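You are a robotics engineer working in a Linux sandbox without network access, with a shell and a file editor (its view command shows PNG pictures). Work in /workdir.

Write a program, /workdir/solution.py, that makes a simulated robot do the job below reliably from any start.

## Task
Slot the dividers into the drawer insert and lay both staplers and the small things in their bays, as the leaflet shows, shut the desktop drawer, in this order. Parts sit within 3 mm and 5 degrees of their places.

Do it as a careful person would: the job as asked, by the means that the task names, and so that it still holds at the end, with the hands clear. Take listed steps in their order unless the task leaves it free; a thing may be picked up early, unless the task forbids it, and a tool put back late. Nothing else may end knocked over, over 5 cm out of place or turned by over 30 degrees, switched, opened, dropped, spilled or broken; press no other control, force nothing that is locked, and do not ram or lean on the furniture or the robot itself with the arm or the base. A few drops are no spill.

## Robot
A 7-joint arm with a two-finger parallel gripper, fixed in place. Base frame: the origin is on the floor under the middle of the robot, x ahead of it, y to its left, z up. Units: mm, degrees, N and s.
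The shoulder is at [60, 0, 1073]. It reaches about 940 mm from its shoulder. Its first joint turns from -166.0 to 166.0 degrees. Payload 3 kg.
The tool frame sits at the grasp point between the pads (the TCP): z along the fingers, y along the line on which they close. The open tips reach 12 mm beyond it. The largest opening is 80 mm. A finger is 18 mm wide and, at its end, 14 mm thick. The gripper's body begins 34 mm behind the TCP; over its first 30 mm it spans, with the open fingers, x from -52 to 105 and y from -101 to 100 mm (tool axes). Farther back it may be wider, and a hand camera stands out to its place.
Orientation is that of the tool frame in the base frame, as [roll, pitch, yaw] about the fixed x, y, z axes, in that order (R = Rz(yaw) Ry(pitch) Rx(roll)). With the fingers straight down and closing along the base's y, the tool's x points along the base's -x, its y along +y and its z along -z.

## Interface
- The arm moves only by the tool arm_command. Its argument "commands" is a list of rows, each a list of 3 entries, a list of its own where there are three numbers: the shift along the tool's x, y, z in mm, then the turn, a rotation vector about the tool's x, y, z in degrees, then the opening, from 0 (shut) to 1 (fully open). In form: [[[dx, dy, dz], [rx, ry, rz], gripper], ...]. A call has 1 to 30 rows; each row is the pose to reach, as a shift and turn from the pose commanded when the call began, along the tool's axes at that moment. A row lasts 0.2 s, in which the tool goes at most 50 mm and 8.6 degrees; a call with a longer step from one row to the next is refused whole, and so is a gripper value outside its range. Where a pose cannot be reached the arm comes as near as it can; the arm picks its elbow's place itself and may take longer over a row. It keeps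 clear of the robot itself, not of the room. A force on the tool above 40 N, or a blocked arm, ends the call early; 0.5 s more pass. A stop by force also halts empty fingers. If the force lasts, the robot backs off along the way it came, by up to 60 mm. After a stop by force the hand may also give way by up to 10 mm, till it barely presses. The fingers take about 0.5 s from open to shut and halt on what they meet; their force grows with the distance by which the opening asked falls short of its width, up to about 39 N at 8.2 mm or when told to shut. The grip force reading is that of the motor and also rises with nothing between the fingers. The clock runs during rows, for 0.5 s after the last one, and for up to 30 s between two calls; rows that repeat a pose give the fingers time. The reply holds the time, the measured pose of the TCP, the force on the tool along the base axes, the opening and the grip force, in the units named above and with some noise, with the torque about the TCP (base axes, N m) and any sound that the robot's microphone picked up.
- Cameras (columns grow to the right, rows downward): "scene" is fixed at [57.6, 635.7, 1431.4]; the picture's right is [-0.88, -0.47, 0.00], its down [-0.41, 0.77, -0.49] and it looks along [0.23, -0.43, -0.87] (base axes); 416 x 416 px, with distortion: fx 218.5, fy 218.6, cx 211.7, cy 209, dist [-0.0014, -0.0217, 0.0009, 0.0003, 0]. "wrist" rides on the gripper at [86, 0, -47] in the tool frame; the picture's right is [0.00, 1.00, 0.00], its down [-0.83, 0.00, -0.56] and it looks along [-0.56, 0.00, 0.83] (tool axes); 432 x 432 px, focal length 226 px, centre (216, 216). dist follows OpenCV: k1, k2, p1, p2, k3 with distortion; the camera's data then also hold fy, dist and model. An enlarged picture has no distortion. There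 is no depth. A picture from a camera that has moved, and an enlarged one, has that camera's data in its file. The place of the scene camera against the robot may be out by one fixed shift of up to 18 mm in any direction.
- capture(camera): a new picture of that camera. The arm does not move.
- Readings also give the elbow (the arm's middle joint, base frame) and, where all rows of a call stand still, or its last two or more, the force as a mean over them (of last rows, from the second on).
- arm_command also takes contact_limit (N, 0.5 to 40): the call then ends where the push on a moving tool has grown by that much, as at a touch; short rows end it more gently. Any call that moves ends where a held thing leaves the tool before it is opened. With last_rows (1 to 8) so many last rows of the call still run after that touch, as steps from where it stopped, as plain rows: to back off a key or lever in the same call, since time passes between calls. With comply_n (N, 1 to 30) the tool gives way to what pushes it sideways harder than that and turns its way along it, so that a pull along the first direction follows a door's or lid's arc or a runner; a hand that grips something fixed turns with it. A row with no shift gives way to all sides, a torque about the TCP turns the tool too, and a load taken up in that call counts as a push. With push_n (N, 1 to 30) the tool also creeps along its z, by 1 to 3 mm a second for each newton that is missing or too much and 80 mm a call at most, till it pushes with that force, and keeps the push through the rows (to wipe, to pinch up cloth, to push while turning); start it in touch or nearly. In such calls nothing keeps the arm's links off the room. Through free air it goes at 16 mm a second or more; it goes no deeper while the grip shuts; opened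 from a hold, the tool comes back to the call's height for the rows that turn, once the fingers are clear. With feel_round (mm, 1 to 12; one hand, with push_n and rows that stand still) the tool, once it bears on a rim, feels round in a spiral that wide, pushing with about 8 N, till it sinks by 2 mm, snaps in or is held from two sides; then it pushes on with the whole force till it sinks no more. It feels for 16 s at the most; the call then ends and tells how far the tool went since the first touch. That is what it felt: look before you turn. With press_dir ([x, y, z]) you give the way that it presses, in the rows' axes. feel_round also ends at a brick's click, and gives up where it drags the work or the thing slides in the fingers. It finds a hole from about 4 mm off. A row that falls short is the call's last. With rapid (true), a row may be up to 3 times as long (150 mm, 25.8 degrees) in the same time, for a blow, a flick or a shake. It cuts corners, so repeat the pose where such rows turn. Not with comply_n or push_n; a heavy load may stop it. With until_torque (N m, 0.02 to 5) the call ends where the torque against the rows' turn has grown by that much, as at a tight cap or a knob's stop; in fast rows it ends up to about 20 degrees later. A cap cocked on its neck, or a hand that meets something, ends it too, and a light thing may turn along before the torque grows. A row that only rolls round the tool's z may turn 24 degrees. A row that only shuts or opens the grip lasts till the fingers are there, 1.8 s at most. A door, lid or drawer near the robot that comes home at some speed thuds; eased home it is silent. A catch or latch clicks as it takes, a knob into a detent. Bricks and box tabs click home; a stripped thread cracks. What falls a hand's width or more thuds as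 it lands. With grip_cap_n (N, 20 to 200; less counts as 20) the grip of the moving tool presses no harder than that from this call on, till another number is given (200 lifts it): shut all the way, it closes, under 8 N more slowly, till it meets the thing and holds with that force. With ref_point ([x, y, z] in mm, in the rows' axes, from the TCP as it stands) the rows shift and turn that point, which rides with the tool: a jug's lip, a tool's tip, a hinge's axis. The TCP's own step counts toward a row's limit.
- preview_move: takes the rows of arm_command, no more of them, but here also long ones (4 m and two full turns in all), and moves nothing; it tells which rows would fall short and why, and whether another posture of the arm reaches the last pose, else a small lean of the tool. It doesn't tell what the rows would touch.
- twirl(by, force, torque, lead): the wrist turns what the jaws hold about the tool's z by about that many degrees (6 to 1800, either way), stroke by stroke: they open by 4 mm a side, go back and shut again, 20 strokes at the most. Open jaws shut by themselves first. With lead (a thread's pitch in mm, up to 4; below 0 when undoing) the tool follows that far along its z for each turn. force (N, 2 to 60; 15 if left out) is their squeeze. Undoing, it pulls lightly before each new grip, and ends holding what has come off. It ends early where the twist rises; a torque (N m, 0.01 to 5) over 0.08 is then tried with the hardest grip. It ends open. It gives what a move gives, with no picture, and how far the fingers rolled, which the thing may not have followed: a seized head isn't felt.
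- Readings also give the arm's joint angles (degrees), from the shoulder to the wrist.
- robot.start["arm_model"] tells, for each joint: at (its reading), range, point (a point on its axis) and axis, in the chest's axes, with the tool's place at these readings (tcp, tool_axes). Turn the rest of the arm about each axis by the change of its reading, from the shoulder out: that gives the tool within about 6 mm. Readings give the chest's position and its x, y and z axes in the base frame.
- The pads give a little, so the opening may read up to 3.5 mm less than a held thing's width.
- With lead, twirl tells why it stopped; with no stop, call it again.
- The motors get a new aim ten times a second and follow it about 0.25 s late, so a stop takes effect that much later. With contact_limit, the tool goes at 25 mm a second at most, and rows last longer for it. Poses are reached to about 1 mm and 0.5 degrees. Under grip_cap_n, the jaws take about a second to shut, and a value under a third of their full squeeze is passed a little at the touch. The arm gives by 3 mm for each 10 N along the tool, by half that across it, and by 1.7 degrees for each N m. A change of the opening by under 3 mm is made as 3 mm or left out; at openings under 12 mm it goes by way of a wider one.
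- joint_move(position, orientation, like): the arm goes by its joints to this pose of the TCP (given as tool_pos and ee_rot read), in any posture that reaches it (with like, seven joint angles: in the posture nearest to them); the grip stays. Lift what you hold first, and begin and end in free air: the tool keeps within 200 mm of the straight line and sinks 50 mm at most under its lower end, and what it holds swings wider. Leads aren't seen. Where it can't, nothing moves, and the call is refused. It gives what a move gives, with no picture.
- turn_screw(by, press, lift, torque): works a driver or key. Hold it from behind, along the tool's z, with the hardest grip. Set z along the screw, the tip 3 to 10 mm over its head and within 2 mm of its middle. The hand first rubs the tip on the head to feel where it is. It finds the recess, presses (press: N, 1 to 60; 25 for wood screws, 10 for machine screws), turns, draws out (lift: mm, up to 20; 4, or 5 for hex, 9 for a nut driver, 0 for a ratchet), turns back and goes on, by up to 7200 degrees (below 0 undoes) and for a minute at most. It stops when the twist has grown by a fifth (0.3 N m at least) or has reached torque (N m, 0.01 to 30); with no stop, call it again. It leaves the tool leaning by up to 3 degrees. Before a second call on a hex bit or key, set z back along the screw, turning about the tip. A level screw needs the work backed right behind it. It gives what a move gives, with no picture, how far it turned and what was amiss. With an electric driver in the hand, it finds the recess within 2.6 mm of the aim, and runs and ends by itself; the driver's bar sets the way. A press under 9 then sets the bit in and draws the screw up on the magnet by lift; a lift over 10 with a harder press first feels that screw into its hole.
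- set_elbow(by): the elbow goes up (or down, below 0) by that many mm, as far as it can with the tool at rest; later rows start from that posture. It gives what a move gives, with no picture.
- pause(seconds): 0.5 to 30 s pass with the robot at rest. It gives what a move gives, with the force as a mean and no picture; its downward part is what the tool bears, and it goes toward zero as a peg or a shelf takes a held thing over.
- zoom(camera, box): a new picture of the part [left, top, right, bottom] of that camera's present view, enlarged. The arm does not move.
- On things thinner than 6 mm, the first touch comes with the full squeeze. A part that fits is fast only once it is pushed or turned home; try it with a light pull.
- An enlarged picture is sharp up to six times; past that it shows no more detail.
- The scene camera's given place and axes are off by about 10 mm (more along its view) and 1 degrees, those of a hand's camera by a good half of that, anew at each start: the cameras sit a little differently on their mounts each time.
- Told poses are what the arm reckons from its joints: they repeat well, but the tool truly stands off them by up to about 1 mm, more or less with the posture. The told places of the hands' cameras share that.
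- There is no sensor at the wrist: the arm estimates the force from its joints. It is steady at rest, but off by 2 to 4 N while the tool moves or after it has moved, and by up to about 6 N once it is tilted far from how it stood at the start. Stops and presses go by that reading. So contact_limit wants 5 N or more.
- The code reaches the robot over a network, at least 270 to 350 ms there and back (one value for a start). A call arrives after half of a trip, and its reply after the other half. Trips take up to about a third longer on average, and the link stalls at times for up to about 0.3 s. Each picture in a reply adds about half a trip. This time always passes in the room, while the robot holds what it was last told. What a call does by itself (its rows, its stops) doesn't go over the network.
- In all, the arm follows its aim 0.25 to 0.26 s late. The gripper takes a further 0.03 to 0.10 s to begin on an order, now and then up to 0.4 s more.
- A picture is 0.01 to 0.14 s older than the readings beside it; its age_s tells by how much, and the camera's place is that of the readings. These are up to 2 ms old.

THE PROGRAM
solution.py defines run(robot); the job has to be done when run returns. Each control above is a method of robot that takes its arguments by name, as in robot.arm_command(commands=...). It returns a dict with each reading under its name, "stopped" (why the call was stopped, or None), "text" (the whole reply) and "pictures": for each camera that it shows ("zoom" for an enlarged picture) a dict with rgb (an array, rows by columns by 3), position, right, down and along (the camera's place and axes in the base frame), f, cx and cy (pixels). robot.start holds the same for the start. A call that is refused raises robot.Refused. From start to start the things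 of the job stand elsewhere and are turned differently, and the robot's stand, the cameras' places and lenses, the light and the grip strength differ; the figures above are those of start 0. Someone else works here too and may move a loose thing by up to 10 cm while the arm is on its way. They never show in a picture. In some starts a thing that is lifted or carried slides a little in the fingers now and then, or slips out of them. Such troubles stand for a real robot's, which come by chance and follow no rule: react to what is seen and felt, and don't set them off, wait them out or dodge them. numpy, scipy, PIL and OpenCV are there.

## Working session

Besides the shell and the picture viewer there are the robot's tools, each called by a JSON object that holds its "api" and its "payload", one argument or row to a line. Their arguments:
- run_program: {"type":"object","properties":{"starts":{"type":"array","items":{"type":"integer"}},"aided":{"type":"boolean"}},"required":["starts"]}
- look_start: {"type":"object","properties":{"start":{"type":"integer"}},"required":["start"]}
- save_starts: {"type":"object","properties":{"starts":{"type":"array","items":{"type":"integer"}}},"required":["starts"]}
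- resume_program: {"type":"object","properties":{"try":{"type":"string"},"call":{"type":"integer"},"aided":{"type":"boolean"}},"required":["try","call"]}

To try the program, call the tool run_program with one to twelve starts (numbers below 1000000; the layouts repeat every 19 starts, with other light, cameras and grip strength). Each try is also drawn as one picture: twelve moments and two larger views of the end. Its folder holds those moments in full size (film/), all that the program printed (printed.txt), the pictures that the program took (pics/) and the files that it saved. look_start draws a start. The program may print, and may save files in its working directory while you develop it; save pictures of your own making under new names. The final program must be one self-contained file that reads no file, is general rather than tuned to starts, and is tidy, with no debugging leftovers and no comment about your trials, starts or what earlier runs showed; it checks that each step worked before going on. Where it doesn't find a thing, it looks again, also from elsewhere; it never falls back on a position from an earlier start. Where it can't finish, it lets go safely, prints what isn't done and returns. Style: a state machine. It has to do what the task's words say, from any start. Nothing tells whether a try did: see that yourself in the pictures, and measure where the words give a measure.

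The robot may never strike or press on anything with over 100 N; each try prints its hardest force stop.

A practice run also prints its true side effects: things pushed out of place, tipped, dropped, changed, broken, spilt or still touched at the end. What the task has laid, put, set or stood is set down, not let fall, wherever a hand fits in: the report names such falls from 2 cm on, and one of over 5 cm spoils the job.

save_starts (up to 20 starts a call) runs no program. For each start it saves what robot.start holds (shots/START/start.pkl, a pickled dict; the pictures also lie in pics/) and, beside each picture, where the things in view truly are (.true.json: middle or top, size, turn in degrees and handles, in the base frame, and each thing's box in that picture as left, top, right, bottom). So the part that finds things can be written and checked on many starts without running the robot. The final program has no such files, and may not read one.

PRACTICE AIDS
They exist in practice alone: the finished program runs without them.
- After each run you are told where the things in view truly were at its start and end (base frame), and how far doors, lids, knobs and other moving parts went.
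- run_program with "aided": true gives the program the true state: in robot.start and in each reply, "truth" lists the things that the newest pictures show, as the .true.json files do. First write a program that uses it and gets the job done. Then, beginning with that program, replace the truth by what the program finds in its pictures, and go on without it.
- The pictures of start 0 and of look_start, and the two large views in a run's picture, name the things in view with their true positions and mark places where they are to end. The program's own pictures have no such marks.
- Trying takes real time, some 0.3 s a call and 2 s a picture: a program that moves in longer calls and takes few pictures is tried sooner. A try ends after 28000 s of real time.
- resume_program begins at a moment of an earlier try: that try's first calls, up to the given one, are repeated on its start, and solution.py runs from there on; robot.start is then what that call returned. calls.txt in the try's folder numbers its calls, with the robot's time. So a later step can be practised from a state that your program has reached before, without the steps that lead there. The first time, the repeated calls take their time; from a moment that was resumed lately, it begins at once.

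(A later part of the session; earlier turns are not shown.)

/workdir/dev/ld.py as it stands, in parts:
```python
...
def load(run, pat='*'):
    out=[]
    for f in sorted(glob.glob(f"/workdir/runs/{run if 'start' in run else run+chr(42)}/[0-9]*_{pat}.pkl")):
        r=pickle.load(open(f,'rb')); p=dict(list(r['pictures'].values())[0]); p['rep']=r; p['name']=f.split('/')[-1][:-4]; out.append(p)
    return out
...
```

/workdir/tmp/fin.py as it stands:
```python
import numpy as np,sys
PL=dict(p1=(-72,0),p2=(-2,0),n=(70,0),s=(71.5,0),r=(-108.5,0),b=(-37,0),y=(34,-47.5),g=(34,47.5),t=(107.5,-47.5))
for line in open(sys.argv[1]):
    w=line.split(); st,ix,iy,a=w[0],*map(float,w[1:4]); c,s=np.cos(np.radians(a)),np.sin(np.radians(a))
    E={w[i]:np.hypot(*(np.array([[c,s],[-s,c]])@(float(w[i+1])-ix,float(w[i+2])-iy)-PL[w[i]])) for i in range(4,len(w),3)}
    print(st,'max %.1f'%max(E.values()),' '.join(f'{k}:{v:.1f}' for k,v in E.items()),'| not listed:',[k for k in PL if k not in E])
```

```bash
cd /workdir && cat > tmp/042.txt <<'EOF'
108 604 521 -45 p1 553 573 p2 603 523 n 653 472 s 654 471 r 527 597 b 577 547 y 594 464 g 661 531 t 646 411
109 605 661 -45 p1 555 712 p2 604 662 n 654 611 s 655 610 b 579 688 y 596 603 g 663 671 t 647 551
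110 570 699 -45 p2 568 701 n 620 650 s 621 649 b 543 725 y 560 642 g 628 710
111 571 557 -45 p1 520 608 p2 570 559 n 620 508 s 621 507 r 494 634 b 544 583 y 561 500 g 628 567 t 613 448
112 641 626 -45 p2 641 627 n 691 576 s 692 575 b 616 652 y 632 568 g 699 636
113 570 557 -45 p1 520 608 p2 569 559 n 619 508 s 621 507 r 493 634 b 545 585 y 560 500 g 628 567 t 613 447
114 534 661 -45 p1 483 712 p2 533 663 n 583 612 s 585 611 b 509 688 y 525 604 g 592 672
115 502 627 -45 p1 451 677 p2 501 628 n 551 577 s 552 576 r 426 703 b 476 653 y 493 569 g 560 636 t 545 517
116 846 -8 -90 p1 847 64 p2 847 -7 n 847 -78 s 847 -80 r 846 100 b 847 29 y 799 -42 g 895 -42 t 800 -116
117 643 555 -45 p1 592 606 p2 642 557 n 692 506 s 693 504 b 617 581 y 633 498 g 702 565
118 537 661 -45 p1 486 712 p2 535 663 n 586 612 s 587 610 r 458 739 b 511 688 y 527 604 g 595 671 t 579 551
119 501 627 -45 p1 450 677 p2 500 628 n 551 578 s 552 577 r 423 702 b 474 652 y 492 569 g 559 637 t 544 517
EOF
python3 tmp/fin.py tmp/042.txt; python3 - <<'EOF'
import cv2,glob,json,numpy as np
ims=[]
for s in (109,110,112,114,117,116):
    fs=sorted(glob.glob(f'runs/042_start{s}/pics/*_zoom.json'))[-15:]
    J=[json.load(open(f)) for f in fs]
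    fo=[j.get('f') or j.get('fx') or j.get('focal') for j in J]
    k=[i for i,f in enumerate(fo) if f<1.15*min(fo)][-2]
    im=cv2.resize(cv2.imread(fs[k][:-4]+'png'),(432,432)); cv2.putText(im,str(s),(4,18),0,0.6,(0,255,255),2); ims.append(im)
cv2.imwrite('tmp/rev042.png',np.vstack([np.hstack(ims[:3]),np.hstack(ims[3:])]))
EOF
for s in 109 110 112 114 117; do echo $s $(grep zoom runs/042_start$s/calls.txt | tail -1); done; cat runs/036_*/printed.txt runs/042_*/printed.txt | sort | uniq -c; grep -l "left the fingers" runs/036_*/printed.txt runs/042_*/printed.txt | wc -l
```

```text
108 max 1.1 p1:1.1 p2:0.7 n:0.7 s:0.8 r:0.8 b:0.9 y:0.8 g:0.8 t:0.6 | not listed: []
109 max 0.9 p1:0.9 p2:0.6 n:0.7 s:0.7 b:0.9 y:0.7 g:0.6 t:0.6 | not listed: ['r']
110 max 1.5 p2:0.8 n:0.7 s:0.7 b:0.9 y:0.8 g:1.5 | not listed: ['p1', 'r', 't']
111 max 0.9 p1:0.1 p2:0.7 n:0.7 s:0.8 r:0.4 b:0.9 y:0.8 g:0.8 t:0.7 | not listed: []
112 max 1.5 p2:1.5 n:0.7 s:0.6 b:1.2 y:0.7 g:0.6 | not listed: ['p1', 'r', 't']
113 max 2.2 p1:0.9 p2:0.7 n:0.7 s:0.7 r:0.4 b:2.2 y:0.8 g:0.6 t:0.7 | not listed: []
114 max 1.5 p1:0.1 p2:0.7 n:0.7 s:0.7 b:1.4 y:0.8 g:1.5 | not listed: ['r', 't']
115 max 1.0 p1:0.9 p2:0.6 n:0.7 s:0.7 r:1.0 b:0.2 y:0.7 g:0.7 t:0.7 | not listed: []
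116 max 1.6 p1:1.0 p2:1.4 n:1.0 s:1.1 r:0.5 b:1.0 y:0.5 g:1.5 t:1.6 | not listed: []
117 max 1.4 p1:0.1 p2:0.7 n:0.7 s:0.7 b:0.2 y:0.8 g:1.4 | not listed: ['r', 't']
118 max 2.6 p1:0.1 p2:0.8 n:0.7 s:0.7 r:2.6 b:0.9 y:0.8 g:0.6 t:0.6 | not listed: []
119 max 2.1 p1:0.9 p2:0.6 n:0.7 s:0.7 r:2.1 b:1.4 y:0.7 g:0.6 t:0.7 | not listed: []
109 384 813.3 s zoom
110 407 846.5 s zoom
112 384 807.6 s zoom
114 407 837.6 s zoom
117 413 864.5 s zoom
     24 All parts are in place and the drawer is shut.
      1 LAY (green staple remover): it left the fingers
      1 LAY (orange tape roll): it left the fingers
      1 LAY (red stapler): it left the fingers
      3 LAY (yellow staple refill): it left the fingers
      1 SLOT (short divider): the divider did not go down its slots
      3 SQUARE (short divider): it left the fingers
      1 TAKE (orange tape roll): it left the fingers
      1 TAKE (orange tape roll): the fingers closed to 0.0 mm instead of 48 mm
      1 TAKE (yellow staple refill): it left the fingers
      1 TAKE (yellow staple refill): the fingers closed to 0.0 mm instead of 36 mm
6
```

View /workdir/tmp/rev042.png

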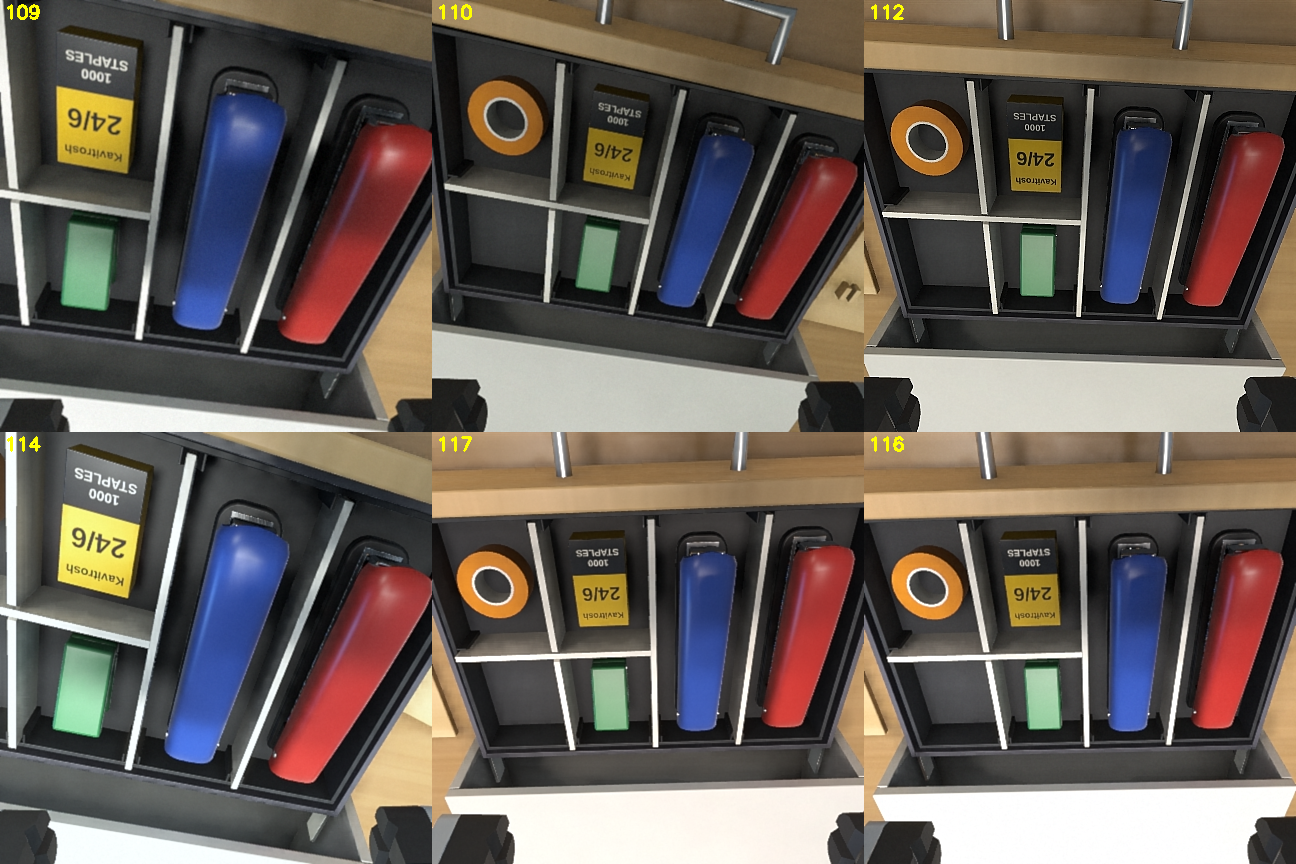

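```bash
cd /workdir && cmp solution.py tmp/final_036.py && printf 'def run(robot):\n    pass\n' > solution.py
```

```text
(no output)
```

{"api": "resume_program", "payload": {
  "try": "042_start109",
  "call": 384
}}

```text
start 109: the program ran to its end; ended at 814 s after 0 calls; force stops 0; side effects: none; picture: runs/043_start109/film.png
truly, at the start (base frame, mm): plain divider middle [175.0, 700.0, 766.0], turned -54.0 degrees; plain divider middle [218.0, 642.0, 766.0], turned -54.0 degrees; notched divider middle [239.0, 613.0, 766.0], turned -54.0 degrees; short divider middle [197.0, 672.0, 766.0], turned -54.0 degrees; red stapler middle [753.0, 391.0, 773.0], turned 105.0 degrees; blue stapler middle [631.0, 246.0, 773.0], turned -47.0 degrees; yellow staple refill middle [720.0, 211.0, 759.0], turned -15.0 degrees; green staple remover middle [781.0, 179.0, 757.0], turned -45.0 degrees; orange tape roll middle [801.0, 288.0, 757.0], turned -122.0 degrees; desktop drawer middle [428.0, 485.0, 777.0], slid to 200.0 (shut 0.0, open 200.0); stationery board middle [693.0, 300.0, 744.0], turned -45.0 degrees
truly, at the end (base frame, mm): plain divider middle [413.0, 571.0, 781.0], turned -45.0 degrees; plain divider middle [463.0, 521.0, 781.0], turned 135.0 degrees; notched divider middle [513.0, 470.0, 781.0], turned -45.0 degrees; short divider middle [514.0, 469.0, 781.0], turned -135.0 degrees; red stapler middle [386.0, 597.0, 788.0], turned 135.0 degrees; blue stapler middle [437.0, 546.0, 788.0], turned 135.0 degrees; yellow staple refill middle [454.0, 462.0, 774.0], turned -45.0 degrees; green staple remover middle [522.0, 529.0, 780.0], turned -45.0 degrees; orange tape roll middle [506.0, 409.0, 772.0], turned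 -91.0 degrees; desktop drawer middle [428.0, 485.0, 777.0], slid to 200.0 (shut 0.0, open 200.0); drawer insert middle [464.0, 519.0, 776.0], turned -45.0 degrees; desktop drawer unit middle [612.0, 668.0, 792.0], turned -45.0 degrees; stationery board middle [693.0, 300.0, 744.0], turned -45.0 degrees; divider rack middle [207.0, 656.0, 750.0], turned -54.0 degrees
truly, parts that move: desktop drawer slides from 0 (shut) to 200 (open) mm: 200 at the start, 200 to 200 on the way, 200 at the end
```

{"api": "resume_program", "payload": {
  "try": "042_start110",
  "call": 407
}}

```text
start 110: the program ran to its end; ended at 847 s after 0 calls; force stops 0; side effects: none; picture: runs/044_start110/film.png
truly, at the start (base frame, mm): plain divider middle [218.0, 799.0, 766.0], turned -50.0 degrees; plain divider middle [264.0, 744.0, 766.0], turned -50.0 degrees; notched divider middle [288.0, 716.0, 766.0], turned -50.0 degrees; short divider middle [242.0, 772.0, 766.0], turned -50.0 degrees; red stapler middle [594.0, 389.0, 773.0], turned 135.0 degrees; blue stapler middle [716.0, 471.0, 769.0], turned 46.0 degrees; yellow staple refill middle [593.0, 221.0, 759.0], turned -164.0 degrees; green staple remover middle [658.0, 277.0, 765.0], turned -146.0 degrees; orange tape roll middle [765.0, 345.0, 757.0], turned -45.0 degrees; desktop drawer middle [393.0, 520.0, 777.0], slid to 200.0 (shut 0.0, open 200.0); drawer insert middle [429.0, 557.0, 776.0], turned -45.0 degrees
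truly, at the end (base frame, mm): plain divider middle [378.0, 608.0, 781.0], turned -45.0 degrees; plain divider middle [427.0, 559.0, 781.0], turned -45.0 degrees; notched divider middle [478.0, 509.0, 781.0], turned -45.0 degrees; short divider middle [479.0, 507.0, 781.0], turned -135.0 degrees; red stapler middle [351.0, 634.0, 788.0], turned 135.0 degrees; blue stapler middle [401.0, 584.0, 788.0], turned 135.0 degrees; yellow staple refill middle [419.0, 500.0, 774.0], turned -45.0 degrees; green staple remover middle [486.0, 568.0, 780.0], turned -45.0 degrees; orange tape roll middle [470.0, 449.0, 772.0], turned 73.0 degrees; desktop drawer middle [393.0, 520.0, 777.0], slid to 200.0 (shut 0.0, open 200.0); drawer insert middle [428.0, 558.0, 776.0], turned -45.0 degrees; desktop drawer unit middle [576.0, 704.0, 792.0], turned -45.0 degrees; divider rack middle [252.0, 758.0, 750.0], turned -50.0 degrees; stationery board middle [650.0, 332.0, 744.0], turned -45.0 degrees; drawer leaflet middle [768.0, 869.0, 873.0], turned -44.0 degrees
truly, parts that move: desktop drawer slides from 0 (shut) to 200 (open) mm: 200 at the start, 200 to 200 on the way, 200 at the end
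```

{"api": "resume_program", "payload": {
  "try": "042_start112",
  "call": 384
}}

```text
start 112: the program ran to its end; ended at 808 s after 0 calls; force stops 0; side effects: none; picture: runs/045_start112/film.png
truly, at the start (base frame, mm): plain divider middle [246.0, 697.0, 766.0], turned -32.0 degrees; plain divider middle [307.0, 659.0, 766.0], turned -32.0 degrees; notched divider middle [338.0, 641.0, 766.0], turned -32.0 degrees; short divider middle [277.0, 680.0, 766.0], turned -32.0 degrees; red stapler middle [665.0, 318.0, 773.0], turned 135.0 degrees; blue stapler middle [736.0, 299.0, 773.0], turned -34.0 degrees; yellow staple refill middle [714.0, 108.0, 759.0], turned 47.0 degrees; green staple remover middle [771.0, 191.0, 765.0], turned -39.0 degrees; orange tape roll middle [836.0, 275.0, 757.0], turned -45.0 degrees; desktop drawer middle [464.0, 450.0, 777.0], slid to 200.0 (shut 0.0, open 200.0)
truly, at the end (base frame, mm): plain divider middle [450.0, 535.0, 781.0], turned -45.0 degrees; plain divider middle [499.0, 486.0, 781.0], turned -45.0 degrees; notched divider middle [549.0, 435.0, 781.0], turned -45.0 degrees; short divider middle [550.0, 433.0, 781.0], turned -135.0 degrees; red stapler middle [423.0, 561.0, 788.0], turned 135.0 degrees; blue stapler middle [474.0, 511.0, 788.0], turned 134.0 degrees; yellow staple refill middle [490.0, 426.0, 774.0], turned -45.0 degrees; green staple remover middle [558.0, 494.0, 780.0], turned -45.0 degrees; orange tape roll middle [542.0, 373.0, 772.0], turned 105.0 degrees; desktop drawer middle [464.0, 450.0, 777.0], slid to 200.0 (shut 0.0, open 200.0); drawer insert middle [500.0, 484.0, 776.0], turned -45.0 degrees; desktop drawer unit middle [647.0, 633.0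, 792.0], turned -45.0 degrees; divider rack middle [292.0, 669.0, 750.0], turned -32.0 degrees; stationery board middle [721.0, 262.0, 744.0], turned -45.0 degrees; drawer leaflet middle [820.0, 810.0, 873.0], turned -45.0 degrees
truly, parts that move: desktop drawer slides from 0 (shut) to 200 (open) mm: 200 at the start, 200 to 200 on the way, 200 at the end
```

{"api": "resume_program", "payload": {
  "try": "042_start114",
  "call": 407
}}

```text
start 114: the program ran to its end; ended at 838 s after 0 calls; force stops 0; side effects: none; picture: runs/046_start114/film.png
truly, at the start (base frame, mm): plain divider middle [140.0, 727.0, 766.0], turned -59.0 degrees; plain divider middle [177.0, 666.0, 766.0], turned -59.0 degrees; notched divider middle [196.0, 635.0, 766.0], turned -59.0 degrees; short divider middle [160.0, 697.0, 766.0], turned -59.0 degrees; red stapler middle [559.0, 354.0, 773.0], turned 135.0 degrees; blue stapler middle [573.0, 270.0, 773.0], turned -48.0 degrees; yellow staple refill middle [641.0, 149.0, 758.0], turned 61.0 degrees; green staple remover middle [729.0, 223.0, 762.0], turned 41.0 degrees; orange tape roll middle [730.0, 310.0, 757.0], turned -45.0 degrees; desktop drawer middle [358.0, 485.0, 777.0], slid to 200.0 (shut 0.0, open 200.0); drawer insert middle [394.0, 521.0, 776.0], turned -45.0 degrees; stationery board middle [615.0, 297.0, 744.0], turned -45.0 degrees; desktop drawer unit middle [541.0, 668.0, 792.0], turned -45.0 degrees
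truly, at the end (base frame, mm): plain divider middle [342.0, 571.0, 781.0], turned -45.0 degrees; plain divider middle [392.0, 521.0, 781.0], turned 135.0 degrees; notched divider middle [442.0, 471.0, 781.0], turned 135.0 degrees; short divider middle [443.0, 470.0, 781.0], turned -135.0 degrees; red stapler middle [316.0, 596.0, 788.0], turned 135.0 degrees; blue stapler middle [367.0, 546.0, 788.0], turned 135.0 degrees; yellow staple refill middle [383.0, 462.0, 774.0], turned -45.0 degrees; green staple remover middle [450.0, 530.0, 780.0], turned -45.0 degrees; orange tape roll middle [434.0, 411.0, 772.0], turned -16.0 degrees; desktop drawer middle [358.0, 485.0, 777.0], slid to 200.0 (shut 0.0, open 200.0); drawer insert middle [393.0, 520.0, 776.0], turned -45.0 degrees; desktop drawer unit middle [541.0, 668.0, 792.0], turned -45.0 degrees; stationery board middle [615.0, 297.0, 744.0], turned -45.0 degrees; divider rack middle [168.0, 680.0, 750.0], turned -59.0 degrees; drawer leaflet middle [686.0, 867.0, 873.0], turned -41.0 degrees
truly, parts that move: desktop drawer slides from 0 (shut) to 200 (open) mm: 200 at the start, 200 to 200 on the way, 200 at the end
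```

{"api": "resume_program", "payload": {
  "try": "042_start117",
  "call": 413
}}

```text
start 117: the program ran to its end; ended at 865 s after 0 calls; force stops 0; side effects: none; picture: runs/047_start117/film.png
truly, at the start (base frame, mm): plain divider middle [225.0, 606.0, 766.0], turned -52.0 degrees; plain divider middle [270.0, 549.0, 766.0], turned -52.0 degrees; notched divider middle [292.0, 521.0, 766.0], turned -52.0 degrees; short divider middle [248.0, 578.0, 766.0], turned -52.0 degrees; red stapler middle [665.0, 247.0, 773.0], turned 135.0 degrees; blue stapler middle [716.0, 197.0, 773.0], turned 135.0 degrees; yellow staple refill middle [717.0, 93.0, 759.0], turned -150.0 degrees; green staple remover middle [802.0, 112.0, 765.0], turned -67.0 degrees; orange tape roll middle [836.0, 204.0, 757.0], turned -45.0 degrees; desktop drawer middle [464.0, 379.0, 777.0], slid to 200.0 (shut 0.0, open 200.0); divider rack middle [258.0, 563.0, 750.0], turned -52.0 degrees; drawer insert middle [500.0, 415.0, 776.0], turned -45.0 degrees
truly, at the end (base frame, mm): plain divider middle [451.0, 465.0, 781.0], turned -45.0 degrees; plain divider middle [501.0, 415.0, 781.0], turned 135.0 degrees; notched divider middle [551.0, 365.0, 781.0], turned 135.0 degrees; short divider middle [552.0, 363.0, 781.0], turned -135.0 degrees; red stapler middle [423.0, 490.0, 788.0], turned 135.0 degrees; blue stapler middle [475.0, 440.0, 788.0], turned 135.0 degrees; yellow staple refill middle [492.0, 356.0, 774.0], turned -45.0 degrees; green staple remover middle [560.0, 424.0, 780.0], turned -45.0 degrees; orange tape roll middle [544.0, 303.0, 772.0], turned 172.0 degrees; desktop drawer middle [464.0, 379.0, 777.0], slid to 200.0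 (shut 0.0, open 200.0); drawer insert middle [501.0, 414.0, 776.0], turned -45.0 degrees; desktop drawer unit middle [647.0, 562.0, 792.0], turned -45.0 degrees; stationery board middle [721.0, 191.0, 744.0], turned -45.0 degrees; divider rack middle [259.0, 563.0, 750.0], turned -51.0 degrees; drawer leaflet middle [856.0, 692.0, 873.0], turned -46.0 degrees
truly, parts that move: desktop drawer slides from 0 (shut) to 200 (open) mm: 200 at the start, 200 to 200 on the way, 200 at the end
```

```bash
cd /workdir && cp tmp/final_036.py solution.py && md5sum solution.py runs/042_start119/solution.py runs/036_start96/solution.py
```

```text
ddec37b63074965a2bb950c1c19de9ed  solution.py
ddec37b63074965a2bb950c1c19de9ed  runs/042_start119/solution.py
ddec37b63074965a2bb950c1c19de9ed  runs/036_start96/solution.py
```

```bash
cd /workdir && cat > tmp/043.txt <<'EOF'
109 464 519 -45 p1 413 571 p2 463 521 n 513 470 s 514 469 r 386 597 b 437 546 y 454 462 g 522 529 t 506 409
110 428 558 -45 p1 378 608 p2 427 559 n 478 509 s 479 507 r 351 634 b 401 584 y 419 500 g 486 568 t 470 449
112 500 484 -45 p1 450 535 p2 499 486 n 549 435 s 550 433 r 423 561 b 474 511 y 490 426 g 558 494 t 542 373
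114 393 520 -45 p1 342 571 p2 392 521 n 442 471 s 443 470 r 316 596 b 367 546 y 383 462 g 450 530 t 434 411
117 501 414 -45 p1 451 465 p2 501 415 n 551 365 s 552 363 r 423 490 b 475 440 y 492 356 g 560 424 t 544 303
EOF
python3 tmp/fin.py tmp/043.txt; md5sum solution.py runs/042_start119/solution.py; python3 -m py_compile solution.py && tail -3 solution.py
```

```text
109 max 1.8 p1:1.1 p2:0.7 n:0.7 s:0.8 r:1.8 b:1.2 y:0.8 g:0.6 t:0.6 | not listed: []
110 max 1.3 p1:1.3 p2:0.6 n:0.7 s:0.6 r:0.8 b:0.9 y:0.7 g:0.6 t:0.7 | not listed: []
112 max 1.5 p1:0.9 p2:0.7 n:0.7 s:0.7 r:0.4 b:0.9 y:0.6 g:0.6 t:1.5 | not listed: []
114 max 1.5 p1:0.1 p2:0.6 n:0.7 s:0.8 r:0.8 b:0.2 y:0.6 g:0.8 t:1.5 | not listed: []
117 max 1.5 p1:0.9 p2:1.5 n:0.7 s:0.6 r:1.5 b:0.2 y:0.7 g:1.4 t:1.5 | not listed: []
ddec37b63074965a2bb950c1c19de9ed  solution.py
ddec37b63074965a2bb950c1c19de9ed  runs/042_start119/solution.py

def run(robot):
    Job(robot).run()
```

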